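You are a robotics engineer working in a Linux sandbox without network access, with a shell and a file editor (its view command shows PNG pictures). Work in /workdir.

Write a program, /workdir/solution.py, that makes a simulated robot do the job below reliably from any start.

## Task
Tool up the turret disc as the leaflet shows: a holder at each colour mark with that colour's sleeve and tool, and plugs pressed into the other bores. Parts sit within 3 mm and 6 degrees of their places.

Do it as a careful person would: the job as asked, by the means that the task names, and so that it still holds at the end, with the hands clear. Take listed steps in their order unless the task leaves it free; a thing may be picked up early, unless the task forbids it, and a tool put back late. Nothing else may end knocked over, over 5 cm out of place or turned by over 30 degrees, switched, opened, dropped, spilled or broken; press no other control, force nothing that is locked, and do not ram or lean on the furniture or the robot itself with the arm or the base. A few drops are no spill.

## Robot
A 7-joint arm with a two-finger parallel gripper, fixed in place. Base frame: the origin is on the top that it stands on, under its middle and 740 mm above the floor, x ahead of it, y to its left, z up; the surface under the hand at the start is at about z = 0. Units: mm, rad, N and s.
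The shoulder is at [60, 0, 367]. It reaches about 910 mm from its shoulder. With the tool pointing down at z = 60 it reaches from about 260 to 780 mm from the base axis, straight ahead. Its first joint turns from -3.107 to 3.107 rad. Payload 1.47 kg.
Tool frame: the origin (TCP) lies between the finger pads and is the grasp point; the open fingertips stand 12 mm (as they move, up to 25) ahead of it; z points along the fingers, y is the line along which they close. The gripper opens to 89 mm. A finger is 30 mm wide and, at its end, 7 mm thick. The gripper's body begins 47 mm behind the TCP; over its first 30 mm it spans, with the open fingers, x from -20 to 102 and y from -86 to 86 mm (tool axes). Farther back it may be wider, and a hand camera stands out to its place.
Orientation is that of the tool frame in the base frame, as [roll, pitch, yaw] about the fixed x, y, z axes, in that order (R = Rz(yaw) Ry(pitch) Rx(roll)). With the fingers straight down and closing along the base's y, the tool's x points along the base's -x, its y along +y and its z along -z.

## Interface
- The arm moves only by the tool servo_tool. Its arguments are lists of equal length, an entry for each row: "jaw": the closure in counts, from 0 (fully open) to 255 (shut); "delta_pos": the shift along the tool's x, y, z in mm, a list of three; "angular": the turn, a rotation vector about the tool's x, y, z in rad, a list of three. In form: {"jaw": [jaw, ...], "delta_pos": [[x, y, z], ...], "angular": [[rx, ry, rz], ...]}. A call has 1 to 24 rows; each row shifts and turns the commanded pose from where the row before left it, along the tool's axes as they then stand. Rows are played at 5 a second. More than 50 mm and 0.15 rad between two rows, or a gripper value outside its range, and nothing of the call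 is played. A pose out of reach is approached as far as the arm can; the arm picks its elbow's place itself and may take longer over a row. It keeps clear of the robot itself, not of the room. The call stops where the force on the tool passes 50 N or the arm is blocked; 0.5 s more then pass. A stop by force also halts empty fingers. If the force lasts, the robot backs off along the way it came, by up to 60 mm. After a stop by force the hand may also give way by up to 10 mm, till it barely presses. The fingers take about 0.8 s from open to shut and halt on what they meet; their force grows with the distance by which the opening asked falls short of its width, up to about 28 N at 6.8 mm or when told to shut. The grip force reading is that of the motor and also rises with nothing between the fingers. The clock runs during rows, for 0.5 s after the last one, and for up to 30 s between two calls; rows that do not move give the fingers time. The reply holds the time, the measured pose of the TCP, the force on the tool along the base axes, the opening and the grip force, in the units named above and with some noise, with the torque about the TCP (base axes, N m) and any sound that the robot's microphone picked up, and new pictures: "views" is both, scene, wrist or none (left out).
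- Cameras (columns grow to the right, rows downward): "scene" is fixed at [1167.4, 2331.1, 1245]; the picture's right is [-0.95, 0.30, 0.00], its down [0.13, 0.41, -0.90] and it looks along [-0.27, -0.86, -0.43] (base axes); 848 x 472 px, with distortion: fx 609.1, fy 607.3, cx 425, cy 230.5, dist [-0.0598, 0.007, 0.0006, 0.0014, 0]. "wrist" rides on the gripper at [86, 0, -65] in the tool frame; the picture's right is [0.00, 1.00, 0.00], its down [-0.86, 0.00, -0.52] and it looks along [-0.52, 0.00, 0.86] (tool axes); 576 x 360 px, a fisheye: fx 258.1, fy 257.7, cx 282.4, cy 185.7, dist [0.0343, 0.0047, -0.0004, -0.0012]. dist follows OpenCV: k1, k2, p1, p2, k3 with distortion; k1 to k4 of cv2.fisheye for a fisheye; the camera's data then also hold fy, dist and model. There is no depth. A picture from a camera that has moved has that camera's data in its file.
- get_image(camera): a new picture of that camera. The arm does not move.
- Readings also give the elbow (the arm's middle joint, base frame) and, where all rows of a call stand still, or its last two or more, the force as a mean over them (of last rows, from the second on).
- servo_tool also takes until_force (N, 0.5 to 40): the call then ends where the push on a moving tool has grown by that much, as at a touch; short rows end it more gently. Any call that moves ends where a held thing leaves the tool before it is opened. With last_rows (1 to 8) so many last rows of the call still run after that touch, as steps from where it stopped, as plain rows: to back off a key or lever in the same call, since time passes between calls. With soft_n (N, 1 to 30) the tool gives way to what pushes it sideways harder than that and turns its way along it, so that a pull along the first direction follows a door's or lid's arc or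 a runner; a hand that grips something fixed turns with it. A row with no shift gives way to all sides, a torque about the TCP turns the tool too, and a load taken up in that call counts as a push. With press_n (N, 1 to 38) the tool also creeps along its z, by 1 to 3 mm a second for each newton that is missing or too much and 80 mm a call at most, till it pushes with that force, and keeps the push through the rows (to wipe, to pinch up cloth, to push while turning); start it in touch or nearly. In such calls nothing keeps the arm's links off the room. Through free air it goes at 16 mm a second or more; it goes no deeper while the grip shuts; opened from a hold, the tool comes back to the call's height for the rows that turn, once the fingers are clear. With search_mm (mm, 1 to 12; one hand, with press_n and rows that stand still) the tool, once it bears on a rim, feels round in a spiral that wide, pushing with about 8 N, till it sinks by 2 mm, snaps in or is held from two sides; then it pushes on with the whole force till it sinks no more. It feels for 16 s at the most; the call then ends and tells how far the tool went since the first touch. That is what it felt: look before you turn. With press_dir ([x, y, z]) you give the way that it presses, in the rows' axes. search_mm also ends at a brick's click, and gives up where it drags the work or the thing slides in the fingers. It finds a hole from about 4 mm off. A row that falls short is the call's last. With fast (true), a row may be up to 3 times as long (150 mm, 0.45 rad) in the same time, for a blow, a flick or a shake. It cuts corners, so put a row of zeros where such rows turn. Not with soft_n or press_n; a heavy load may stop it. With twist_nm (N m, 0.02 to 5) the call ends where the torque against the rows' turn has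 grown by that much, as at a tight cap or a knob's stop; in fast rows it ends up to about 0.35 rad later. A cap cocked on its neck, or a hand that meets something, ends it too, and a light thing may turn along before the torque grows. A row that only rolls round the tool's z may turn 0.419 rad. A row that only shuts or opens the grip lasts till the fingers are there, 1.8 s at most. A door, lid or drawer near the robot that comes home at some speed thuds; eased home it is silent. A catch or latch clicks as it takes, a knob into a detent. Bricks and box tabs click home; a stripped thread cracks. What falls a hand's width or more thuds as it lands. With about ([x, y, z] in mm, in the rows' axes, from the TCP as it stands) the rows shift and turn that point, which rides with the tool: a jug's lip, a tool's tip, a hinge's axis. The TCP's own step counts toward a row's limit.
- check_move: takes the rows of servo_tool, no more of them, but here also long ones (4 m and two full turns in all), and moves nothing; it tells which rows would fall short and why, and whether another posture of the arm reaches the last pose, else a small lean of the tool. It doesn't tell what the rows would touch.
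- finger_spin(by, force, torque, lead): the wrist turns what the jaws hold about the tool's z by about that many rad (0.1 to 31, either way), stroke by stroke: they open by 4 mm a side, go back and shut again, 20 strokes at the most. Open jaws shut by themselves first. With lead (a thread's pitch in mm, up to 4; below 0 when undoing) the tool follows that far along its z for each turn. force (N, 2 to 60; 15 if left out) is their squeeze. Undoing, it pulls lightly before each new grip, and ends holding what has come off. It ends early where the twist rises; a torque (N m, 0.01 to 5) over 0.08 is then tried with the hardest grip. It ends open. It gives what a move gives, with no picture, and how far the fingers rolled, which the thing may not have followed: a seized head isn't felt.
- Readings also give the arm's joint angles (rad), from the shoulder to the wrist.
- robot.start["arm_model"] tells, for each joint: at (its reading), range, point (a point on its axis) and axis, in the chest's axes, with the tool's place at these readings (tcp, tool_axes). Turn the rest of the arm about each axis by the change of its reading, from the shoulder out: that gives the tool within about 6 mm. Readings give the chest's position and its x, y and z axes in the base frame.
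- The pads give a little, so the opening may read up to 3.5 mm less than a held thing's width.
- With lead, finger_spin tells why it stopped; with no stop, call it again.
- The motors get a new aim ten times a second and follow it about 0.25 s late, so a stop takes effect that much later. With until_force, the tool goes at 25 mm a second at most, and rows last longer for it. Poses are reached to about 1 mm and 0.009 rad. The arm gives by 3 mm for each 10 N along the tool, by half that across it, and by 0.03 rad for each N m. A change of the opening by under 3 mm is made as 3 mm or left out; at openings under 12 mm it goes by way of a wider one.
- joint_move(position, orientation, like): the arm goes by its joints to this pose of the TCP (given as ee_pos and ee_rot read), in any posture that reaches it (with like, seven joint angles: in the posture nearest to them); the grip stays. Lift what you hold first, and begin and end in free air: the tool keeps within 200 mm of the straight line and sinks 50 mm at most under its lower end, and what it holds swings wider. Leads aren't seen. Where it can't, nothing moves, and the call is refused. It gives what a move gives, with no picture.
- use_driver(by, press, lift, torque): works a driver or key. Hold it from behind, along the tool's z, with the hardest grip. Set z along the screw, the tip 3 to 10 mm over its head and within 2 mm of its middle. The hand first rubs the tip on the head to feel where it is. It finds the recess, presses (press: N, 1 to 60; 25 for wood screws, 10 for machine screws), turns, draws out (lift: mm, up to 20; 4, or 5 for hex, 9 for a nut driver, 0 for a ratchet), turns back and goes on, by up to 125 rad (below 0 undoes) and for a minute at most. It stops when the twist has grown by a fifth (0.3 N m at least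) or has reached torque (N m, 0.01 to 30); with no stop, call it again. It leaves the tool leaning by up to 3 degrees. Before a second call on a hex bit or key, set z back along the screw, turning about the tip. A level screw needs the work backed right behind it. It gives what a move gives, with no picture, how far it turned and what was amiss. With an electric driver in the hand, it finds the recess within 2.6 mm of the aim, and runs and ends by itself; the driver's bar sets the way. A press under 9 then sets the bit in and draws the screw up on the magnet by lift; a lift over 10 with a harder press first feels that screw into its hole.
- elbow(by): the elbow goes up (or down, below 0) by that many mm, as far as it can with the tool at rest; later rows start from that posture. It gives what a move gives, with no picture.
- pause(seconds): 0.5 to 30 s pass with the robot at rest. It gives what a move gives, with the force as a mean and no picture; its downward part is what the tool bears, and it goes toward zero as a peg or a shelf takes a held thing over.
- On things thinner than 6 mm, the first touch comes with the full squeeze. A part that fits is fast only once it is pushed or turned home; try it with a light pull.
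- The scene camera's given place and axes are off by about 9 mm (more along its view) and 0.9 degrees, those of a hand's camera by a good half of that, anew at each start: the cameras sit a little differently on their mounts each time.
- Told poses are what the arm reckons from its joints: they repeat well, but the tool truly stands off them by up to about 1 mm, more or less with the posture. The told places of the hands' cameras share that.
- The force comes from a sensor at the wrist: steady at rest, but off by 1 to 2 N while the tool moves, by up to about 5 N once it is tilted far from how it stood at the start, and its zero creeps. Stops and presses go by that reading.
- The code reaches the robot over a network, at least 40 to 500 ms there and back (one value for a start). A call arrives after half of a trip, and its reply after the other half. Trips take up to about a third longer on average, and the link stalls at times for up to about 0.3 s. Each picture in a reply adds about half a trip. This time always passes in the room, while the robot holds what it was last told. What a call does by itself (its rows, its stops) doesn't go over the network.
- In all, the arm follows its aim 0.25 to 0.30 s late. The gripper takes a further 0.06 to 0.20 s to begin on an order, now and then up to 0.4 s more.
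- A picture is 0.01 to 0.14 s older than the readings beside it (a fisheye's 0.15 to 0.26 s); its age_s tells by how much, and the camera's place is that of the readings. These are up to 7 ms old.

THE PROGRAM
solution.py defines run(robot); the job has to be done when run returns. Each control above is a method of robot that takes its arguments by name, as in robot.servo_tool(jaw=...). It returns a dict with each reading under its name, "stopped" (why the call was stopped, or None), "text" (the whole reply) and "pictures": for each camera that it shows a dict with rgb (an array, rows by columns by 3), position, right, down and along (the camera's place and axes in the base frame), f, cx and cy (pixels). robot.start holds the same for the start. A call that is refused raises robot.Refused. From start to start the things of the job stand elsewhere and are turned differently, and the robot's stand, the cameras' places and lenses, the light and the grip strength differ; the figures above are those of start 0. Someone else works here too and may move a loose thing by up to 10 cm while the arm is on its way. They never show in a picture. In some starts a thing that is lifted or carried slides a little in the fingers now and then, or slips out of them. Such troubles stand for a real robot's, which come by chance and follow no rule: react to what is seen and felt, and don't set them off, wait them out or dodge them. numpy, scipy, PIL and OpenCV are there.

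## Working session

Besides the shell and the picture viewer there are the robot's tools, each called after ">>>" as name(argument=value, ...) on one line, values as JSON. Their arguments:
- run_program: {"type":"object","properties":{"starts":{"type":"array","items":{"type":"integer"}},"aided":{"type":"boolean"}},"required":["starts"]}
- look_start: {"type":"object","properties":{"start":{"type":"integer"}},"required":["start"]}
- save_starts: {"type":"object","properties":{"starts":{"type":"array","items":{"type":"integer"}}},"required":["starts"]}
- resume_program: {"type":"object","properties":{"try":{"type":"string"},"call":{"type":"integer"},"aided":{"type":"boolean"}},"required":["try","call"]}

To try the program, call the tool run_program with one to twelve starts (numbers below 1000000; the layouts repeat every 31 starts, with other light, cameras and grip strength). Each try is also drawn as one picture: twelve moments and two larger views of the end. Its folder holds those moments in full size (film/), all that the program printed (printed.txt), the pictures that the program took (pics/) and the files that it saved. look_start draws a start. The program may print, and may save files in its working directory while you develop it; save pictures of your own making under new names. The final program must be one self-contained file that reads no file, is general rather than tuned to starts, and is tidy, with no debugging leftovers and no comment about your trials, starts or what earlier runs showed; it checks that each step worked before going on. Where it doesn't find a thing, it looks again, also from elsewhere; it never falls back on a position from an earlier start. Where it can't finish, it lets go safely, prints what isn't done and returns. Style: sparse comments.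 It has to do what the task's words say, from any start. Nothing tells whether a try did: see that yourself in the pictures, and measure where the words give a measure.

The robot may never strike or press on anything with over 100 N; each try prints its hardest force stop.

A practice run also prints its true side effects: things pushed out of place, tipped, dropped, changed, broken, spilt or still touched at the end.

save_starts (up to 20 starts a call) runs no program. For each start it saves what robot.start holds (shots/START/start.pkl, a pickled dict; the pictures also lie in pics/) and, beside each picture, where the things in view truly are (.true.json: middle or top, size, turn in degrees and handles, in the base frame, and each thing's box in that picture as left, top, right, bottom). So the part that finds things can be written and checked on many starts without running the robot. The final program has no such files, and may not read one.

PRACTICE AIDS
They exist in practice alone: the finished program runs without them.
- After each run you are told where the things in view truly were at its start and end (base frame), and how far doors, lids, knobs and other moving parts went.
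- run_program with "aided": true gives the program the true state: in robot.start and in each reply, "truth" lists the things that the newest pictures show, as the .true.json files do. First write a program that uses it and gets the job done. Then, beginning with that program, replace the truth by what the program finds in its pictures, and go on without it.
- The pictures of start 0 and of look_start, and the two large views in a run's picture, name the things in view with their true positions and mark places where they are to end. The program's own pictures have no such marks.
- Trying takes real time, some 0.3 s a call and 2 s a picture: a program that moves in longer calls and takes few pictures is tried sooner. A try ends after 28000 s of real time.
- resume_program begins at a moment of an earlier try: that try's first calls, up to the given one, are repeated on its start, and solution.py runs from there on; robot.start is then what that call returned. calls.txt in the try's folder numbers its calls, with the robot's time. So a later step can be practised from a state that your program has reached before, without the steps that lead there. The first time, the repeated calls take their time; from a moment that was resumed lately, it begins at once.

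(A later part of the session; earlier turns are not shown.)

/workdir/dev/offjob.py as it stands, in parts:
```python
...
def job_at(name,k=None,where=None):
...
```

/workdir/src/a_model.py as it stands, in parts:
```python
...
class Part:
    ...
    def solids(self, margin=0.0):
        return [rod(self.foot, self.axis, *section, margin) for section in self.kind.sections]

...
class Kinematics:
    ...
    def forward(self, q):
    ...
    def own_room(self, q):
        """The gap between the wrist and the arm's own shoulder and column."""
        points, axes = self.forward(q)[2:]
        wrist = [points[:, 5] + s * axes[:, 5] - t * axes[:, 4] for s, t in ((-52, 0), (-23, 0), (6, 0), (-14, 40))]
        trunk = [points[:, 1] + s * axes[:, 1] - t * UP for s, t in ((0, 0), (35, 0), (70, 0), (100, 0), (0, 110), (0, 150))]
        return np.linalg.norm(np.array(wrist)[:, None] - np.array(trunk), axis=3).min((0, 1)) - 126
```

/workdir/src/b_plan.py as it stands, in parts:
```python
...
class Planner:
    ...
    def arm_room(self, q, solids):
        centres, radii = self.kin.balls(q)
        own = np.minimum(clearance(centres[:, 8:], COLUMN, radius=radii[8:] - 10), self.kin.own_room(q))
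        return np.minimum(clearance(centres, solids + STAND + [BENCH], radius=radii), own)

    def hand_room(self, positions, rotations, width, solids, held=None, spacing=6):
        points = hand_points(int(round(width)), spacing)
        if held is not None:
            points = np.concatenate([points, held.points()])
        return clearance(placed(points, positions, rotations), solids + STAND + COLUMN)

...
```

```bash
cd /workdir; sed -n 92,150p runs/021_start197/log.txt | cut -c1-260; cat dev/hook_lay.py
```

```text
 331  675.6     press (28, 6) {} [363.1  59.2 102.2] F [-7.7 -1.  25.2]
 332  677.4   pressed, proud -0.2
 333  678.4   drift v93 [ 0.1 -0.2 -0. ]
 333  678.4   seen proud 0.1 v93 1.07
 333  678.4 fit done 65s
 333  678.4 == STEP blanking plug 5
 333  678.4 pick  blanking plug f[435.8 277.1   8.4] a[-0.841 -0.417  0.343] s0.98 
        held blanking plug f[-7.   0.  37.9] a[ 0.391  0.    -0.921] s0.00 short 4.1 cost 4.3 
        pick yaw -154 tz [ 0.7  0.3 -0.7] w 35 lift 6 c 1.7 q [ 1.3  1.1 -0.4  2.6  0.2 -1.1 -2.5] out [ 0. -0.  1.] away [0. 0. 1.] 
        put  yaw 20 tz [ 0.4  0.1 -0.9] w 35 lift 16 c 0.5 q [ 0.3  0.3  0.   2.8 -0.  -0.4 -0. ] out [0. 0. 1.] away [0. 0. 1.]
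 338  687.9   refit v94 blanking plug [ 0.7  0.6 -0.1] ang 3.4 0.89
 341  692.4   refit v95 blanking plug [-0.6 -0.9  0.5] ang 3.7 0.96
 347  702.1     refused [ 0.4 -0.2 -0.   2.8 -0.   0.1  0. ]
 347  702.1     refused [ 0.5 -0.1 -0.1  2.8 -0.  -0.  -0.4]
 351  707.9   held v96 dfoot [0.6 1.4 0.7] dhead [0.1 1.4 0.5] ang 2.4 0.86 w 27.6 1s
 351  707.9   drift v96 [-0.  0.  0.]
 352  709.6     stop: stopped in row 5: the force on the tool passed its limit at 52 N (the readings are from after the stop); the c [] [445.9 164.3 187.7] F [-1.   3.6  2.1] w 27.6
 352  709.6     miss [-17.2 -32.6 -75.5] q [ 0.64 -0.02 -0.08  2.78  0.64 -0.14 -0.49] 15, -0.26] | width: 27.6 | grasp_force: 28.3 | joint angles: [0.637, -0.023, -0.08, 2.782, 0.635, -0.14, -0.49] | elbow: [99.0, 24.1, 661.0] | joints allow a turn about the 
 352  709.6   !! expect_at the hand met something on its way
 352  709.6   !! insert the hand met something on its way
 352  709.6   !! fit the hand met something on its way
 352  709.6 set down blanking plug f[329.7 360.1   0. ] a[0. 0. 1.] s0.00
 355  715.0   held v97 dfoot [ 0.5 -1.6  0.3] dhead [ 0.3 -1.5  0.2] ang 1.3 0.68 w 27.6 1s
 357  720.1     stop: stopped in row 8: the force on the tool changed by as much as was asked; the commanded pose now lies on the ro [] [325.6 354.4  38.7] F [-1.2 -0.2  0.8] w 27.6
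 359  724.5 SURVEY
 398  784.6 review 2
 398  784.6 loose 18s 13/13 views 15 v112 
        core drill f[ 208.8 -231.8    6. ] a[0. 0. 1.] s0.59 err [-0.2  2.2  0. ] tilt 0/0 
        blanking plug f[511.5 314.4  24. ] a[ 0.  0. -1.] s0.92 err [-0.5  2.4  0. ] tilt 180/180
 416  823.5 loose 27s 13/13 views 20 v117 
        core drill f[ 208.8 -231.8    6. ] a[0. 0. 1.] s0.59 err [-0.2  2.2  0. ] tilt 0/0 
        blanking plug f[511.6 313.9  24. ] a[ 0.  0. -1.] s0.90 err [-0.4  1.9  0. ] tilt 180/180
 416  823.5 == STEP blanking plug 5
 416  823.5 pick  blanking plug f[327.8 361.1   0. ] a[0. 0. 1.] s1.01 
        held blanking plug f[ 0.   0.  39.4] a[ 0.  0. -1.] s0.00 short 0.0 cost 0.6 
        pick yaw 55 tz [ 0.  0. -1.] w 42 lift 6 c 0.1 q [ 0.9  0.5 -0.   2.3 -0.   0.3 -0. ] out [0. 0. 1.] away [0. 0. 1.] 
        put  yaw 20 tz [ 0.  0. -1.] w 42 lift 20 c 0.3 q [ 0.3  0.3 -0.   2.5 -0.   0.4 -0. ] out [0. 0. 1.] away [0. 0. 1.]
 421  852.0   refit v118 blanking plug [0. 0. 0.] ang 0.0 0.00
 421  852.0   !! pick the blanking plug is not where it was
 421  852.0   !! fit the blanking plug is not where it was
 421  852.0 SURVEY
 460  910.0 review 2
 460  910.0 loose 15s 13/13 views 15 v133 
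        core drill f[ 208.8 -232.3    6. ] a[0. 0. 1.] s0.60 err [-0.2  1.7  0. ] tilt 0/0 
        blanking plug f[511.6 314.1  24. ] a[ 0.  0. -1.] s0.91 err [-0.4  2.1  0. ] tilt 180/180
 478  949.1 loose 16s 13/13 views 20 v138 
        core drill f[ 208.8 -232.3    6. ] a[0. 0. 1.] s0.60 err [-0.2  1.7  0. ] tilt 0/0 
        blanking plug f[511.6 313.8  24. ] a[ 0.  0. -1.] s0.91 err [-0.4  1.8  0. ] tilt 180/180
 478  949.1 == STEP blanking plug 7
 478  949.1 pick  blanking plug f[404.2 385.6   0. ] a[0. 0. 1.] s1.01 
        held blanking plug f[ 0.   0.  39.4] a[ 0.  0. -1.] s0.00 short 0.0 cost 0.6 
        pick yaw 50 tz [ 0.  0. -1.] w 42 lift 6 c 0.1 q [ 0.8  0.7 -0.   2.  -0.   0.4 -0. ] out [0. 0. 1.] away [0. 0. 1.] 
        put  yaw 10 tz [ 0.  0. -1.] w 42 lift 20 c 0.3 q [ 0.1  0.4 -0.   2.3 -0.   0.4 -0. ] out [0. 0. 1.] away [0. 0. 1.]
 483  970.5   refit v139 blanking plug [0.1 0.  0. ] ang 0.0 0.89
 486  974.9   refit v140 blanking plug [-0.2  0.   0. ] ang 0.0 0.87
 492  984.0   held v141 dfoot [-0.1 -0.9 -0.8] dhead [-0.1 -0.9 -0.8] ang 0.1 0.74 w 27.6 0s
 492  984.0   drift v141 [-0.4 -0.2 -0.2]
 494  988.0   held v142 dfoot [ 0.  -0.   0.4] dhead [ 0.  -0.   0.4] ang 0.0 0.93 w 27.6 0s
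 494  988.0   drift v142 [0.1 0.1 0.2]


# DEV: before a part's turn, lay it down gently somewhere odd and forget where
PATIENCE = 6
_laid = set(); _advance = Job.advance; _flip = []; _busy = [0]
_PROB = dict(plug=0.4, holder=0.12, sleeve=0.3, tool=0.6)
def _place(s, part, step, rng, head=False):
    kind = part.kind; sol = s.solids(part) + STAND
    for _ in range(3 if head else 10):
        t = rng.choice([0, 0, rng.random(), rng.random()]); xy = (part.foot * (1 - t) + t * s.seat(step).foot) * [1, 1, 0] + rng.normal(0, 55, 3) * [1, 1, 0]
        a = -UP if head else heading(rng.uniform(0, 6.28)); target = Part(kind, xy - kind.length / 2 * a, a); zs = np.arange(130, 3, -1.0)
        hit = clearance(target.points() + zs[:, None, None] * UP, sol + [BENCH], 3) < 0
        z = zs[hit.argmax()] + 1
        if z > kind.radius + 68 or not s.well_on_bench(xy, 170): continue
        target = target.moved((z + 2 * (not head)) * UP, np.eye(3))
        m = s.plan_move(part, [target], None, 22)
        if m:
            _say('LAY', _p(target)); s.pick(m); s.set_down(m); s.loose.remove(target); s.setbacks -= 1
            s.survey(); return True
def _lay(s):
    group = s.undone()[0][0].group; rng = np.random.default_rng(int(abs(s.disc.pose[0] * 1000)) + len(s.seated) + 100 * len(_laid))
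    if _flip:
        step = _flip.pop(); parts = [p for p in s.loose if p.kind == step[0] and abs(p.axis[2]) < 0.3]
        if parts and _place(s, parts[0], step, rng, True): return
    for step in s.undone():
        kind = step[0]
        if kind.group == group and step not in _laid:
            _laid.add(step)
            parts = [p for p in s.loose if p.kind == kind and p.upright]
            if parts and rng.random() < _PROB[group] and _place(s, parts[0], step, rng):
                if group in ('plug', 'sleeve') and rng.random() < 0.5: _flip.append(step)
                return
    return _advance(s)
Job.advance = _lay
```

```bash
cd /workdir; cat src/a_model.py
```

```text
"""Tools up the turret disc in the leaflet's order: plugs, holders, sleeves, tools."""
from collections import Counter
from dataclasses import dataclass, field, replace
from functools import lru_cache
from itertools import product

import cv2
import numpy as np
from scipy.ndimage import gaussian_filter1d
from scipy.optimize import least_squares
from scipy.sparse.csgraph import dijkstra
from scipy.spatial.transform import Rotation

UP = np.array([0.0, 0.0, 1.0])
BACK_OFF = 52.0


class Trouble(Exception):
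    pass


class NoWay(Trouble):
    """The arm can't get somewhere, but nothing has been disturbed."""


# ---------------------------------------------------------------- geometry

def unit(v):
    v = np.asarray(v, float)
    return v / np.maximum(np.linalg.norm(v, axis=-1, keepdims=True), 1e-9)


def heading(angle):
    angle = np.asarray(angle, float)
    return np.stack([np.cos(angle), np.sin(angle), np.zeros_like(angle)], -1)


def wrap(angle):
    return (angle + np.pi) % (2 * np.pi) - np.pi


def turn(vector):
    return Rotation.from_rotvec(vector).as_matrix()


def turn_of(matrix):
    return Rotation.from_matrix(matrix).as_rotvec()


def roll_pitch_yaw(matrix):
    yaw = float(np.arctan2(matrix[1, 0], matrix[0, 0]))
    rest = turn(-yaw * UP) @ matrix
    return [float(np.arctan2(-rest[1, 2], rest[1, 1])), float(np.arctan2(-rest[2, 0], rest[0, 0])), yaw]


def angle_between(a, b):
    return np.arccos(np.clip(np.dot(a, b), -1, 1))


def frame_about(axis):
    x = unit(np.cross(UP, axis)) if abs(axis[2]) < 0.9 else unit(np.cross([0, 1, 0], axis))
    return np.column_stack([x, np.cross(axis, x), axis])


def hand_down(yaw, lean=0.0):
    x = heading(yaw)
    return np.column_stack([x, np.cross(-UP, x), -UP]) @ turn([0, lean, 0])


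class Solid:
    """A box, or a cylinder about its third axis."""

    def __init__(self, centre, axes, half, round_=False, margin=0.0):
        self.centre, self.axes = np.asarray(centre, float), np.asarray(axes, float)
        self.half, self.round, self.margin = np.asarray(half, float), round_, margin
        self.extent = np.abs(self.axes) @ self.half + margin

    def distance(self, points):
        q = (points - self.centre) @ self.axes
        if self.round:
            d = np.stack([np.hypot(q[..., 0], q[..., 1]) - self.half[0], np.abs(q[..., 2]) - self.half[2]])
        else:
            d = np.moveaxis(np.abs(q) - self.half, -1, 0)
        return np.sqrt((np.maximum(d, 0) ** 2).sum(0)) + np.minimum(d.max(0), 0) - self.margin

    def hides(self, points, eye, inset=1.5):
        o, half = (eye - self.centre) @ self.axes, self.half - inset
        d = (points - eye) @ self.axes + 1e-9
        t0, t1 = (-half - o) / d, (half - o) / d
        near, far = np.minimum(t0, t1).max(-1), np.maximum(t0, t1).min(-1)
        if self.round:
            a, b = (d[..., :2] ** 2).sum(-1), d[..., :2] @ o[:2]
            root = np.sqrt(np.maximum(b * b - a * (o[:2] @ o[:2] - half[0] ** 2), 0))
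            near, far = np.maximum(near, (-b - root) / a), np.minimum(far, (-b + root) / a)
        return np.maximum(near, 0) < np.minimum(far, 1)


def block(x, y, yaw, half_x, half_y, z0, z1, margin=0.0):
    return Solid([x, y, (z0 + z1) / 2], turn(yaw * UP), [half_x, half_y, (z1 - z0) / 2], margin=margin)


def rod(foot, axis, s0, s1, radius, margin=0.0):
    centre = np.asarray(foot, float) + axis * (s0 + s1) / 2
    return Solid(centre, frame_about(axis), [radius, radius, (s1 - s0) / 2], True, margin)


def clearance(points, solids, cap=30.0, radius=0.0):
    """Least distance, up to cap, from each set of points (n, m, 3) to the solids."""
    flat = points.reshape(-1, 3)
    columns = np.ascontiguousarray(flat.T)
    low, high = columns.min(1), columns.max(1)
    radius = np.broadcast_to(radius, points.shape[:2]).ravel()
    reach = cap + radius.max()
    best = np.full(len(flat), cap, float)
    for solid in solids:
        lo, hi = solid.centre - solid.extent - reach, solid.centre + solid.extent + reach
        if (hi < low).any() or (lo > high).any():
            continue
        near = np.flatnonzero((columns[2] < hi[2]) & (columns[0] > lo[0]) & (columns[0] < hi[0])
                              & (columns[1] > lo[1]) & (columns[1] < hi[1]))
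        best[near] = np.minimum(best[near], solid.distance(flat[near]) - radius[near])
    return best.reshape(points.shape[:2]).min(1)


# ---------------------------------------------------------------- parts and fixtures

@dataclass(frozen=True)
class Kind:
    name: str
    group: str
    colour: str
    sections: tuple     # (from, to, radius) along the axis, starting at the foot
    painted: tuple      # the stretch that bears the colour
    grip: tuple = field(compare=False)      # the stretch that the pads may hold
    bore: float
    mouth_z: float
    seat_z: float
    sure: float         # a fit to the pictures with this score is beyond doubt

    @property
    def length(self):
        return self.sections[-1][1]

    @property
    def radius(self):
        return self.sections[-1][2]

    @property
    def girth(self):
        return 2 * max(r for s0, _, r in self.sections if s0 < self.grip[1])

    @property
    def middle(self):
        return sum(self.painted) / 2


def sleeve_kind(colour, bore):
    return Kind(colour + ' sleeve', 'sleeve', colour, ((0, 28, 10), (28, 38, 14)), (28, 38), (28, 38), bore, 102, 74, 0.8)


def tool_kind(name, colour, length, radius, mouth_z):
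    band = 36.7 if colour == 'white' else 44
    return Kind(name, 'tool', colour, ((0, length, radius),), (band, band + 16), (46, length - 5), 0, mouth_z, 72, 0.55)


PLUG = Kind('blanking plug', 'plug', 'yellow', ((0, 12, 10), (12, 24, 14)), (0, 24), (12, 24), 0, 66, 54, 0.9)
HOLDER = Kind('tool holder', 'holder', 'black', ((0, 36, 10), (36, 72, 22)), (36, 72), (38, 70), 11, 66, 30, 0.72)
SLEEVES = (sleeve_kind('blue', 8.7), sleeve_kind('green', 6.7), sleeve_kind('red', 5.7))
TOOLS = (tool_kind('core drill', 'white', 110, 10, 102), tool_kind('twist drill', 'blue', 125, 8, 112),
         tool_kind('reamer', 'green', 120, 6, 112), tool_kind('spot drill', 'red', 89, 5, 112))

DISC_TOP, DISC_FLAT, BORE_CIRCLE, MARK_CIRCLE = 66.0, 103.5, 74.0, 42.7
RACK_TOP, RACK_FLOOR = 24.0, 6.0
HOLDER_RACK, TOOL_RACK = (80.0, 75.0), (110.0, 70.0)
TOOL_HOLES = {'core drill': (82.5, 35), 'twist drill': (27.5, 35), 'reamer': (-27.5, 35), 'spot drill': (-82.5, 35)}
LEAFLET_HALF, LEAFLET_HEIGHT, LEAFLET_SLOPE = 211.5, 305.0, np.radians(60.3)


@dataclass(eq=False)
class Part:
    kind: Kind
    foot: np.ndarray
    axis: np.ndarray = field(default_factory=UP.copy)
    score: float = 0.0

    def at(self, s):
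        return self.foot + s * self.axis

    @property
    def head(self):
        return self.at(self.kind.middle)

    @property
    def top(self):
        return self.at(self.kind.painted[1]) if self.upright else self.head + 0.7 * self.kind.radius * UP

    @property
    def upright(self):
        return self.axis[2] > 0.96

    def moved(self, shift, rotation):
        return Part(self.kind, rotation @ self.foot + shift, rotation @ self.axis, self.score)

    def solids(self, margin=0.0):
        return [rod(self.foot, self.axis, *section, margin) for section in self.kind.sections]

    def points(self):
        ring = heading(np.arange(12) * np.pi / 6) @ frame_about(self.axis).T
        return np.concatenate([self.at(s) + r * ring for s0, s1, r in self.kind.sections
                               for s in np.linspace(s0, s1, int((s1 - s0) / 9) + 2)])


def solids_of(parts, *without):
    return [solid for part in parts if part not in without for solid in part.solids(0.5)]


def in_tool(part, position, rotation):
    return part.moved(-position @ rotation, rotation.T)


def disc_solids(x, y, yaw):
    side = DISC_FLAT * np.tan(np.pi / 8)
    body = [block(x, y, yaw + k * np.pi / 4, DISC_FLAT, side, 0, DISC_TOP) for k in range(4)]
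    bolts = [rod([x, y, 0] + turn(yaw * UP) @ [a, b, 0], UP, 0, 16, 7) for a in (-27.5, 27.5) for b in (-115, 115)]
    return body + [block(x, y, yaw, 40, 125.5, 0, 10), rod([x, y, 0], UP, 60, DISC_TOP + 3, 16)] + bolts


def rack_solids(x, y, yaw, half):
    tabs = block(x, y, yaw, half[0] + 20, 11, 0, 4)
    bolts = [rod([x, y, 0] + side * (half[0] + 10) * heading(yaw), UP, 0, 8, 5) for side in (-1, 1)]
    return [block(x, y, yaw, *half, 0, RACK_TOP), tabs] + bolts


def leaflet_axes(yaw):
    """Across the face, up its slope, and out of it; yaw points from the lower edge to the back."""
    slope = heading(yaw) * np.cos(LEAFLET_SLOPE) + UP * np.sin(LEAFLET_SLOPE)
    across = heading(yaw - np.pi / 2)
    return np.column_stack([across, slope, np.cross(across, slope)])


def leaflet_solids(x, y, yaw, prop_half=130):
    axes, edge = leaflet_axes(yaw), np.array([x, y, 0])
    face = Solid(edge + axes @ [0, LEAFLET_HEIGHT / 2, -3], axes, [LEAFLET_HALF, LEAFLET_HEIGHT / 2, 3], margin=4)
    props = [block(*(edge + heading(yaw) * (front + 195) / 2)[:2], yaw, (195 - front) / 2, half, 0, top, 1)
             for front, half, top in ((3, 206, 3), (30, prop_half, 50), (56, prop_half, 100), (111, prop_half, 195))]
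    return [face] + props


BENCH = block(0, 0, 0, 3000, 3000, -100, 0)
STAND = [block(0, 43, 0, 135.5, 171, 75, 100, 3), rod([0, 0, 0], UP, 0, 80, 122), rod([-105, 165, 0], UP, 100, 900, 35)]
COLUMN = [rod([60, 0, 0], UP, 100, 420, 61, 3), block(0, 0, 0, 45, 25, 100, 150)]


# ---------------------------------------------------------------- hand and arm

def tip_reach(width):
    return np.sqrt(55 ** 2 - (width / 2 - 9) ** 2) - 29.9


FINGER_PIECES = 12


def hand_pieces(width):
    """The hand as pieces of two four-cornered ends each, in the tool frame."""
    def slab(x0, x1, y0, y1, z):
        return [(x0, y0, z), (x1, y0, z), (x1, y1, z), (x0, y1, z)]

    def link(a, b, half_x, half):
        side = unit([a[1] - b[1], b[0] - a[0]]) * half
        return [[(x, *(np.array(end) + s * side)) for x, s in ((-half_x, -1), (half_x, -1), (half_x, 1), (-half_x, 1))]
                for end in (a, b)]

    d, t = width / 2, tip_reach(width)
    swing = 0.701 - np.arcsin((d - 9) / 55)
    elbow = (35 + 47 * np.cos(swing) - 18 * np.sin(swing), -91 + 47 * np.sin(swing) + 18 * np.cos(swing))
    finger = [[slab(-15, 15, d, d + 7, t), slab(-15, 15, d, d + 7, t - 42)],
              [slab(-11, 11, d + 7, d + 15, t - 10), slab(-11, 11, d + 7, d + 15, t - 42)],
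              [slab(-14, 14, d + 4, d + 19, t - 41), slab(-14, 14, d + 4, d + 19, t - 54)],
              link((d + 11, t - 48), (20, -76), 14, 6), link((d + 13, t - 46), elbow, 6, 7), link(elbow, (35, -91), 6, 7)]
    camera = ((91, -100), (109, -87.5), (96, -67), (77, -80))
    bracket = ((34, -129), (88, -96), (82, -86), (30, -119))
    body = [[slab(-24, 24, -40, 40, -47), slab(-37, 37, -25, 25, -148)],
            [slab(-20, 20, -54, 54, -47), slab(-27, 27, -49, 49, -148)],
            [slab(-57, -28, -16, 16, -84), slab(-57, -28, -16, 16, -122)],
            [[(x, y, z) for x, z in camera] for y in (-12.5, 12.5)],
            [[(x, y, z) for x, z in bracket] for y in (-5, 5)]]
    finger = np.array(finger, float)
    return np.concatenate([finger, finger * [1, -1, 1], np.array(body, float)])


def surface_points(piece, spacing):
    near, far = piece
    faces = [near, far] + [[near[k], near[k - 1], far[k - 1], far[k]] for k in range(4)]
    points = []
    for a, b, c, d in faces:
        u = np.linspace(0, 1, int(np.linalg.norm(b - a) / spacing) + 2)[:, None, None]
        v = np.linspace(0, 1, int(np.linalg.norm(d - a) / spacing) + 2)[None, :, None]
        points.append(((a * (1 - u) + b * u) * (1 - v) + (d * (1 - u) + c * u) * v).reshape(-1, 3))
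    return np.unique(np.concatenate(points).round(2), axis=0)


@lru_cache(None)
def hand_points(width, spacing):
    return np.concatenate([surface_points(piece, spacing) for piece in hand_pieces(width)])


def placed(points, positions, rotations):
    return points @ np.swapaxes(rotations, -1, -2) + positions[..., None, :]


class Kinematics:
    def __init__(self, start):
        model, chest = start['arm_model'], np.array(start['chest position'])
        self.zero = np.array(model['at'])
        self.low, self.high = np.array(model['range']).T
        self.points, self.axes = np.array(model['point']) + chest, unit(model['axis'])
        self.tcp = np.array(model['tcp']) + chest
        self.tool = Rotation.from_matrix(np.array(model['tool_axes']).T).as_matrix()
        self.cross = np.cross(np.eye(3), self.axes[:, None])
        self.slack = np.array([0.3, 0.3, 0.4, 0.2, 0.4, 0.4, 0.6])

    def forward(self, q):
        R, shift, points, axes = np.tile(np.eye(3), (len(q), 1, 1)), 0.0, [], []
        for k, K in enumerate(self.cross):
            points.append(R @ self.points[k] + shift)
            axes.append(R @ self.axes[k])
            a = (q[:, k] - self.zero[k])[:, None, None]
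            R = R @ (np.eye(3) + np.sin(a) * K + (1 - np.cos(a)) * (K @ K))
            shift = points[-1] - R @ self.points[k]
        return R @ self.tcp + shift, R @ self.tool, np.stack(points, 1), np.stack(axes, 1)

    def inverse(self, position, rotation, q, steps=40, relax=0.1):
        """Joint angles near q for the poses; relax draws them off the limits and the elbow upward."""
        q = np.array(q, float)
        for step in range(steps):
            tcp, R, points, axes = self.forward(q)
            error = np.hstack([(position - tcp) / 300, turn_of(rotation @ np.swapaxes(R, 1, 2))])
            Jt = np.concatenate([np.cross(axes, tcp[:, None] - points) / 300, axes], 2)
            J = np.swapaxes(Jt, 1, 2)
            Jt = Jt * np.clip(np.minimum(q - self.low, self.high - q) / 0.3 - 0.13, 0.003, 1)[..., None]
            drift = np.maximum(self.low + self.slack - q, 0) - np.maximum(q - self.high + self.slack, 0)
            drift = (3 * drift - q * [0, 0, 1, 0, 0, 0, 0]) * (relax if step < steps - 8 else 0)
            rest = error[..., None] - J @ drift[..., None]
            move = (Jt @ np.linalg.solve(J @ Jt + 2e-5 * np.eye(6), rest))[..., 0] + drift
            move *= np.minimum(1, 0.4 / (np.abs(move).max(1, keepdims=True) + 1e-9))
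            q = np.clip(q + move, self.low + 0.04, self.high - 0.04)
        return q, np.linalg.norm(error, axis=1) < 0.002

    def seeds(self, position, rotation):
        """First guesses, (n, k, 7): the plain posture, elbow to either side, wrist turned over."""
        bearing = np.arctan2(position[:, 1], position[:, 0] - self.points[0, 0])
        shapes = np.array([[0, 0, 0, 2.2, 0, 1.0, 0], [0.9, -0.6, -0.9, 2.5, -0.6, 1.0, 0], [-0.9, -0.6, 0.9, 2.5, 0.6, 1.0, 0],
                           [0.3, -0.3, -0.3, 2.7, 2.6, -0.5, 0], [-0.3, -0.3, 0.3, 2.7, -2.6, -0.5, 0]])
        q = np.tile(shapes, (len(position), 1, 1))
        q[..., 0] = np.clip(q[..., 0] + bearing[:, None], self.low[0], self.high[0])
        R = self.forward(q.reshape(-1, 7))[1].reshape(len(q), -1, 3, 3)
        relative = np.swapaxes(R, 2, 3) @ rotation[:, None]
        q[..., 6] = np.arctan2(relative[..., 1, 0] - relative[..., 0, 1], relative[..., 0, 0] + relative[..., 1, 1])
        return q

    def strain(self, q):
        near_limit = np.maximum(1 - np.minimum(q - self.low, self.high - q) / self.slack, 0)
        slump = np.maximum(q[:, 1] + 0.4 * q[:, 3] - 2.1, 0)
        return 0.6 * np.abs(q[:, 2]) + 0.7 * np.abs(q[:, 4]) + 0.1 * q[:, 6] ** 2 + 2 * near_limit.sum(1) + 10 * slump

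    def balls(self, q):
        """Balls that cover the arm from the elbow to the hand, and their radii."""
        tcp, R, points, axes = self.forward(q)
        elbow, wrist, side = points[:, 3], points[:, 5], axes[:, 5]
        bend = wrist - 250 * axes[:, 4]
        centres = [elbow + 45 * axes[:, 3], elbow - 45 * axes[:, 3], bend, (2 * bend + wrist) / 3, (bend + 2 * wrist) / 3,
                   wrist, wrist + 20 * side, wrist - 50 * side, points[:, 6], tcp - 215 * R[..., 2], tcp - 175 * R[..., 2]]
        return np.stack(centres, 1), np.array([68, 68, 60, 55, 55, 50, 48, 48, 48, 45, 48.0])

    def own_room(self, q):
        """The gap between the wrist and the arm's own shoulder and column."""
        points, axes = self.forward(q)[2:]
        wrist = [points[:, 5] + s * axes[:, 5] - t * axes[:, 4] for s, t in ((-52, 0), (-23, 0), (6, 0), (-14, 40))]
        trunk = [points[:, 1] + s * axes[:, 1] - t * UP for s, t in ((0, 0), (35, 0), (70, 0), (100, 0), (0, 110), (0, 150))]
        return np.linalg.norm(np.array(wrist)[:, None] - np.array(trunk), axis=3).min((0, 1)) - 126
```

```bash
cd /workdir; sed -n 345,356p runs/021_start197/calls.txt | cut -c1-700; sed -n 109p runs/021_start197/log.txt; grep -n "passed its limit\|blocked" runs/0[12]*/log.txt | cut -c1-260
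```

```text
345 698.5 s servo_tool
346 699.6 s joint_move
347 702.1 s joint_move
348 703.6 s joint_move
349 705.2 s joint_move
350 707.0 s joint_move
351 707.9 s servo_tool
352 709.6 s servo_tool
353 712.0 s joint_move
354 714.0 s joint_move
355 715.0 s servo_tool
356 718.0 s servo_tool
 352  709.6     miss [-17.2 -32.6 -75.5] q [ 0.64 -0.02 -0.08  2.78  0.64 -0.14 -0.49] 15, -0.26] | width: 27.6 | grasp_force: 28.3 | joint angles: [0.637, -0.023, -0.08, 2.782, 0.635, -0.14, -0.49] | elbow: [99.0, 24.1, 661.0] | joints allow a turn about the tool's z of: [4.014, -4.014] | chest position: [-0.3, 0.1, 367.2] | chest axes: [[1.0, 0.0, 0.0001], [0.0, 1.0, 0.0], [-0.0001, 0.0, 1.0]] | stops so far: 1, the hardest at 52 N | stopped in row 5: the force on the tool passed its limit at 52 N (the readings are from after the stop); the commanded pose is now the measured one
runs/021_start197/log.txt:108: 352  709.6     stop: stopped in row 5: the force on the tool passed its limit at 52 N (the readings are from after the stop); the c [] [445.9 164.3 187.7] F [-1.   3.6  2.1] w 27.6
runs/021_start197/log.txt:109: 352  709.6     miss [-17.2 -32.6 -75.5] q [ 0.64 -0.02 -0.08  2.78  0.64 -0.14 -0.49] 15, -0.26] | width: 27.6 | grasp_force: 28.3 | joint angles: [0.637, -0.023, -0.08, 2.782, 0.635, -0.14, -0.49] | elbow: [99.0, 24.1, 661.0] | 
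```

```bash
cd /workdir; cat dev/mv.py | head -40; cat dev/offjob.py; cat dev/tr.py
```

```text
# mv.py [c] run:view ...
from rv import *
a=sys.argv[1:]; crop=a[0]=='c'; a=a[crop:]; cache={}; ims=[]
for t in a:
    r,k=t.split(':')
    if r not in cache: cache[r]=run_views(r if '_' in r else '*_start'+r)[1]
    v=cache[r][int(k)]
    ims.append(overlay(v,z=2,crop=(150,70,420,360)) if crop else overlay(v,z=1))
cam.save(cam.grid(ims,3))
# a Job without a robot, from a logged view
from rv import *
import types
J=load_src('a_model','b_plan','c_arm','d_see','e_find','f_job')
def job_at(name,k=None,where=None):
    d,vs=run_views(name); v=vs[k] if k is not None else [v for v in vs if where(v)][-1]
    st=dict(d['start']); st['pictures']={'wrist':vs[0].lens,'scene':{'position':[1167,2331,1245]}}
    job=J.Job(types.SimpleNamespace(start=st)); KK={q.name:q for q in (J.PLUG,J.HOLDER)+J.SLEEVES+J.TOOLS}
    job.fixtures=[J.Solid(f.centre,f.axes,f.half,f.round,f.margin) for f in d['fix']]; job.unknown=[]; job.blinds=J.leaflet_solids(*d['leaflet'],206)[2:]
    job.disc=J.Disc(*d['disc']); job.bench=d['bench']; job.tool_rack=d['rack']
    job.body=[f for f in job.fixtures if abs(f.half[0]-DISC_FLAT)<1e-6]; marks=job.disc.marks
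    job.steps=([(J.PLUG,k) for k in range(8) if k not in marks.values()]+[(J.HOLDER,k) for k in marks.values()]+[(kind,marks[kind.colour]) for kind in J.SLEEVES+J.TOOLS])
    job.loose=[J.Part(KK[p.kind.name],p.foot,p.axis) for p in v.loose]
    job.seated={(KK[n],b):job.seat((KK[n],b)) for n,b in v.o['seated']}
    return job,d,vs
# tr.py RUN name : changes in the true pose of the named parts
import pickle,sys,numpy as np
d=pickle.load(open('../runs/%s/views.pkl'%sys.argv[1],'rb')); seen=[]
for k,v in enumerate(d['views']):
    for x in v['truth'] or []:
        if sys.argv[2] in x['name'] and not any(np.abs(np.array(x['centre'])-s).max()<2 for s in seen):
            seen.append(np.array(x['centre'])); print(k,v['n'],x['name'],x['centre'],x['yaw'],x['tilt'],x.get('foot_top_z'))
```

```bash
cd /workdir/dev; cat > t1.py <<'E'
from offjob import *
np.set_printoptions(suppress=True,precision=2,linewidth=200)
job,d,vs=job_at('021_start197',96)
v=vs[96]; print(v.position, v.rotation)
print(job.arm.kin.low, job.arm.kin.high)
q=np.array([[0.637, -0.023, -0.08, 2.782, 0.635, -0.14, -0.49]])
p,R=job.arm.kin.forward(q)[:2]; print(p,R)
print(job.planner.hand_room(p,R,28,job.solids()), job.planner.arm_room(q,job.solids()), job.arm.kin.own_room(q))
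for q in ([0.3,-0.0,0,2.78,0,-0.14,0],[0.3,0.3,0,2.8,0,-0.4,0]):
    q=np.array([q]);print(job.arm.kin.forward(q)[0], job.arm.kin.own_room(q), job.planner.arm_room(q,job.solids()))
print(d['leaflet'])
E
python3 t1.py; python3 mv.py 021_start197:95 021_start197:96 021_start197:97
```

```text
[435.8 140.9 169. ] [[ 0.84  0.38  0.39]
 [ 0.35 -0.93  0.15]
 [ 0.42  0.01 -0.91]]
[-3.05 -2.02 -3.05 -0.05 -3.05 -1.66 -3.05] [3.05 2.06 3.05 3.16 3.05 3.11 3.05]
[[445.98 164.34 188.51]] [[[ 0.81  0.38  0.45]
  [ 0.34 -0.92  0.18]
  [ 0.48  0.   -0.88]]]
[30.] [30.] [94.95]
[[471.94 127.57 187.47]] [109.4] [30.]
[[444.39 119.05 102.04]] [103.78] [30.]
(np.float64(450.92688504812816), np.float64(-107.24277436061519), np.float64(-0.7419337478835581))
```

View /workdir/dev/v.png

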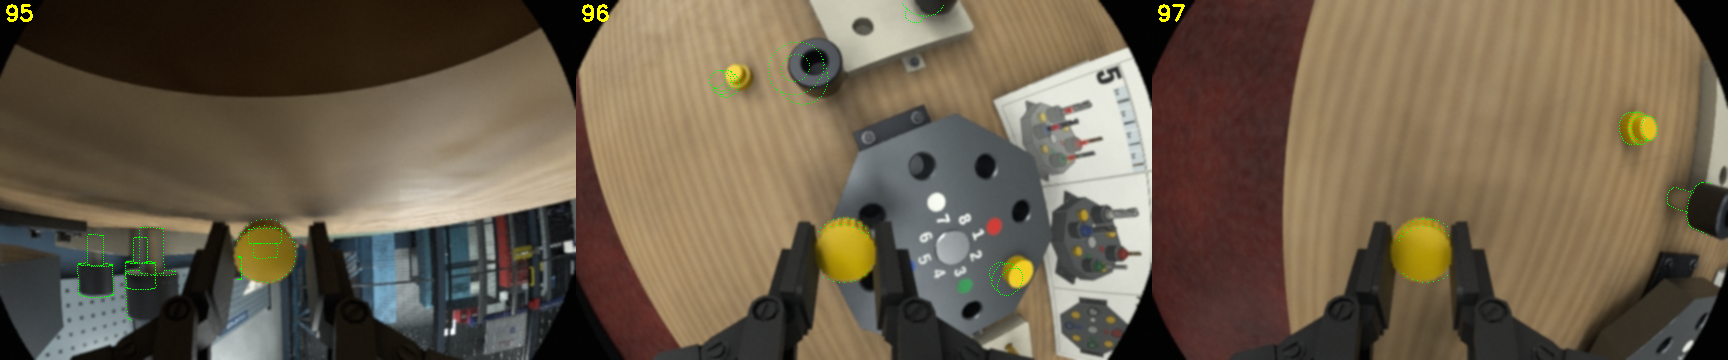

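```bash
cd /workdir; grep -h -A1 " miss " runs/01[6-9]*/log.txt runs/02*/log.txt | grep -v '^--' | cut -c1-120; echo; grep -h "swing off" runs/01[6-9]*/log.txt runs/02*/log.txt | cut -c1-150 | tail -40
```

```text
  83  208.5     miss [-20.8 -46.7 -12.8] q [ 0.55 -0.06 -0.06  2.6   0.    0.61 -0.04] time: 208.5 | ee_pos: [384.5, 175
  83  208.5   !! expect_at the hand met something on its way
 178  393.1     miss [ 2.3 -0.6  8.2] q [-0.39  1.14 -0.16  0.72 -0.34  1.05 -1.97] time: 393.1 | ee_pos: [715.8, -416.9
 178  393.1   !! expect_at the arm fell short
 352  709.6     miss [-17.2 -32.6 -75.5] q [ 0.64 -0.02 -0.08  2.78  0.64 -0.14 -0.49] 15, -0.26] | width: 27.6 | grasp_
 352  709.6   !! expect_at the hand met something on its way
 710 1520.8     miss [ -0.5   1.4 -11.2] q [-2.22  1.25  0.51  1.32  0.05  2.16 -2.6 ] time: 1520.8 | ee_pos: [36.7, -33
 710 1520.8   !! expect_at the arm fell short
 861 1821.6     miss [32.8 -0.7  3.5] q [-0.99  0.42 -0.4   1.97  0.13  1.41  1.81] time: 1821.6 | ee_pos: [138.2, -366.
 861 1821.6   !! expect_at the hand met something on its way
 275  505.3     miss [ 0.7 -1.5  5.4] q [-0.5   0.9   0.    1.47  0.01  0.78  0.37] time: 505.3 | ee_pos: [617.3, -301.8
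 275  505.3   !! expect_at the arm fell short
1112 2258.9     miss [  0.2   4.8 230.2] q [-2.73  0.83  0.38  1.78  0.64  1.49 -2.51] time: 2258.9 | ee_pos: [-110.7, -
1112 2258.9   !! expect_at the hand met something on its way
1256 2556.7     miss [-0.7  1.8 -3.9] q [-1.4   0.28 -0.21  2.78 -2.56 -0.12 -0.81] .782] | contact_force: [0.6, -0.3, -
1256 2556.7   !! expect_at the arm fell short
1280 2597.8     miss [ 0.5  1.6 -4.2] q [-1.39  0.28  0.21  2.77  2.6  -0.12  0.66] 0, 1.84] | contact_force: [0.6, -0.4
1280 2597.8   !! expect_at the arm fell short

1867 4791.1     swing off False [-1.   0.  -0.6  2.6 -0.2  0.7 -0.4] [-1.7  0.  -0.   2.5 -0.   0.6 -1.9]
1868 4793.7     swing off False [-1.   0.  -0.7  2.5  0.   0.6 -1.9] [-1.7  0.  -0.   2.5 -0.   0.6 -1.9]
1869 4795.4     swing off False [-1.   0.  -0.7  2.5  0.   0.6 -1.9] [-1.7  0.  -0.   2.5 -0.   0.6 -1.9]
1874 4805.0     swing off True [-1.4  0.  -0.3  2.5  0.   0.6  1.9] [-1.7  0.  -0.   2.5 -0.   0.6  1.9]
1903 4884.2     swing off True [-1.3 -0.  -0.3  2.7  0.1 -0.4 -0.1] [-1.6 -0.   0.   2.7  0.  -0.4 -0. ]
 698 1479.8     swing off True [-1.6  0.  -0.4  2.7  0.   0.5  0.6] [-2.   0.  -0.   2.7  0.   0.5  0.6]
  19   31.9     swing off False [ 2.3 -0.5 -0.4  1.7 -0.2  1.6  0.2] [ 1.7 -0.4 -0.   1.7  0.   1.6 -0. ]
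  93  231.6     swing off False [ 2.3 -0.4 -0.4  1.6 -0.2  1.7  0.2] [ 1.7 -0.4 -0.   1.7  0.   1.6 -0. ]
 283  620.9     swing off False [ 2.3 -0.4 -0.3  1.6 -0.2  1.7  0.2] [ 1.7 -0.4 -0.   1.7  0.   1.6 -0. ]
 388  892.4     swing off False [ 2.3 -0.4 -0.4  1.6 -0.2  1.7  0.2] [ 1.7 -0.4 -0.   1.7  0.   1.6 -0. ]
 640 1402.7     swing off False [ 2.3 -0.5 -0.4  1.6 -0.2  1.7  0.2] [ 1.7 -0.4 -0.   1.7  0.   1.6 -0. ]
 718 1586.2     swing off False [ 2.3 -0.4 -0.4  1.6 -0.2  1.7  0.2] [ 1.7 -0.4 -0.   1.7  0.   1.6 -0. ]
 821 1839.5     swing off False [ 2.3 -0.5 -0.4  1.6 -0.2  1.7  0.2] [ 1.7 -0.4 -0.   1.7  0.   1.6 -0. ]
 903 2042.6     swing off False [ 2.3 -0.5 -0.4  1.6 -0.2  1.7  0.2] [ 1.7 -0.4 -0.   1.7  0.   1.6 -0. ]
1000 2268.8     swing off False [ 2.3 -0.4 -0.3  1.6 -0.2  1.7  0.2] [ 1.7 -0.4 -0.   1.7  0.   1.6 -0. ]
1032 2358.2     swing off True [-0.   0.  -0.4  2.7 -0.6  0.7  2.5] [-0.4  0.   0.   2.7 -0.7  0.7  2.5]
1115 2540.6     swing off False [ 2.3 -0.4 -0.4  1.6 -0.2  1.7  0.2] [ 1.7 -0.4 -0.   1.7  0.   1.6 -0. ]
1218 2779.3     swing off False [ 2.3 -0.4 -0.4  1.6 -0.2  1.7  0.2] [ 1.7 -0.4 -0.   1.7  0.   1.6 -0. ]
 613 1456.1     swing off True [-1.  -0.   0.2  2.4  0.   0.8 -0. ] [-0.8 -0.   0.   2.4 -0.   0.7 -0. ]
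 678 1357.9     swing off True [ 0.4 -0.   0.3  2.5 -0.5  0.9  2.3] [ 0.7 -0.   0.   2.5 -0.5  0.9  2.3]
 894 1784.1     swing off True [ 0.4 -0.   0.3  2.5 -0.5  0.9  2.3] [ 0.7 -0.   0.   2.5 -0.5  0.9  2.3]
1026 2072.6     swing off True [ 0.4 -0.   0.3  2.5 -0.5  0.9  2.3] [ 0.7 -0.   0.   2.5 -0.5  0.9  2.3]
1171 2389.5     swing off True [ 0.4 -0.   0.3  2.5 -0.5  0.9  2.3] [ 0.7 -0.   0.   2.5 -0.5  0.9  2.3]
1309 2691.1     swing off True [ 0.4 -0.   0.3  2.5 -0.5  0.9  2.3] [ 0.7 -0.   0.   2.5 -0.5  0.9  2.3]
1449 2995.3     swing off True [ 0.4 -0.   0.3  2.5 -0.5  0.9  2.3] [ 0.7 -0.   0.   2.5 -0.5  0.9  2.3]
 244  553.5     swing off False [-0.2  0.  -0.8  2.7 -0.6  0.7  2.5] [-1.   0.   0.   2.7 -0.6  0.7  2.5]
 246  556.6     swing off False [-0.2  0.  -0.8  2.7 -0.6  0.7  2.5] [-1.   0.   0.   2.7 -0.6  0.7  2.5]
 248  559.6     swing off False [-0.2  0.  -0.8  2.7 -0.6  0.7  2.5] [-1.   0.   0.   2.7 -0.6  0.7  2.5]
 420  933.9     swing off False [-0.1 -0.2  0.1  2.4 -2.3  0.9  2.5] [-2.  -1.8  2.1  2.4  0.2 -1.1  1.6]
 791 1702.5     swing off True [-0.5 -0.  -0.4  2.1  0.2  1.4  0.5] [-0.9  0.  -0.   2.1  0.2  1.4  0.5]
1236 2667.2     swing off True [-1.2  0.  -0.2  2.6  0.   0.5 -0.6] [-1.4  0.  -0.   2.6  0.   0.5 -0.6]
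1238 2670.6     swing off True [-1.1  0.  -0.3  2.6  0.   0.5  0.6] [-1.5  0.  -0.   2.6  0.   0.5  0.6]
1240 2674.1     swing off True [-1.1  0.  -0.4  2.7  0.   0.5  1.9] [-1.5  0.  -0.   2.7  0.   0.5  1.9]
1364 2945.5     swing off True [-1.2  0.  -0.3  2.6  0.   0.5  0.6] [-1.5  0.  -0.   2.6  0.   0.5  0.6]
1366 2948.9     swing off True [-1.1  0.  -0.3  2.7  0.   0.5  1.9] [-1.5  0.  -0.   2.7  0.   0.5  1.9]
 562 1045.8     swing off True [-1.3  0.  -0.1  2.8  3.  -0.3 -2.2] [-1.7  0.   0.3  2.8  2.9 -0.3 -2.1]
 697 1310.3     swing off True [-0.4  0.  -0.3  2.3  0.   1.1  0. ] [-0.7  0.  -0.   2.3  0.   1.1  0. ]
 971 1934.5     swing off True [-1.9 -1.1  0.4  3.   0.3  1.3  0.2] [-1.5 -1.   0.   3.  -0.   1.2  0.5]
1082 2176.7     swing off True [-1.9 -1.1  0.3  3.   0.3  1.3  0.2] [-1.5 -1.   0.   3.  -0.   1.2  0.5]
1199 2431.2     swing off True [-1.9 -1.1  0.4  3.   0.3  1.3  0.2] [-1.5 -1.   0.   3.  -0.   1.2  0.5]
```

```bash
cd /workdir; cat > dev/t2.py <<'E'
import re,glob,numpy as np
qs=[]
for f in glob.glob('../runs/01[6-9]*/log.txt')+glob.glob('../runs/02*/log.txt'):
    for l in open(f):
        m=re.search(r'^\s+(pick|put ) yaw.* q \[(.*?)\]',l)
        if m: qs.append([float(x) for x in m.group(2).split()])
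qs=np.array(qs); print(len(qs)); print(np.histogram(qs[:,5],bins=[-2,-1,-.6,-.45,-.35,-.25,-.15,-.05,.05,.15,.25,.35,.45,.6,1,2,3.2]))
ref=[]
for f in glob.glob('../runs/01[6-9]*/log.txt')+glob.glob('../runs/02*/log.txt'):
    for l in open(f):
        m=re.search(r'refused \[(.*?)\]',l)
        if m: ref.append([float(x) for x in m.group(1).split()])
ref=np.array(ref); print(len(ref)); print(np.histogram(ref[:,5],bins=[-2,-1,-.6,-.45,-.35,-.25,-.15,-.05,.05,.15,.25,.35,.45,.6,1,2,3.2]))
E
cd dev; python3 t2.py
```

```text
1234
(array([ 41,  10,   4,   3,   1,  14,  32,  54,  45,  87, 195, 184, 102,
       264, 174,  24]), array([-2.  , -1.  , -0.6 , -0.45, -0.35, -0.25, -0.15, -0.05,  0.05,
        0.15,  0.25,  0.35,  0.45,  0.6 ,  1.  ,  2.  ,  3.2 ]))
247
(array([  0,   6,   5,   1,   2,   1,  15,   4,   1,  15,   3,   1,   0,
         4, 189,   0]), array([-2.  , -1.  , -0.6 , -0.45, -0.35, -0.25, -0.15, -0.05,  0.05,
        0.15,  0.25,  0.35,  0.45,  0.6 ,  1.  ,  2.  ,  3.2 ]))
```

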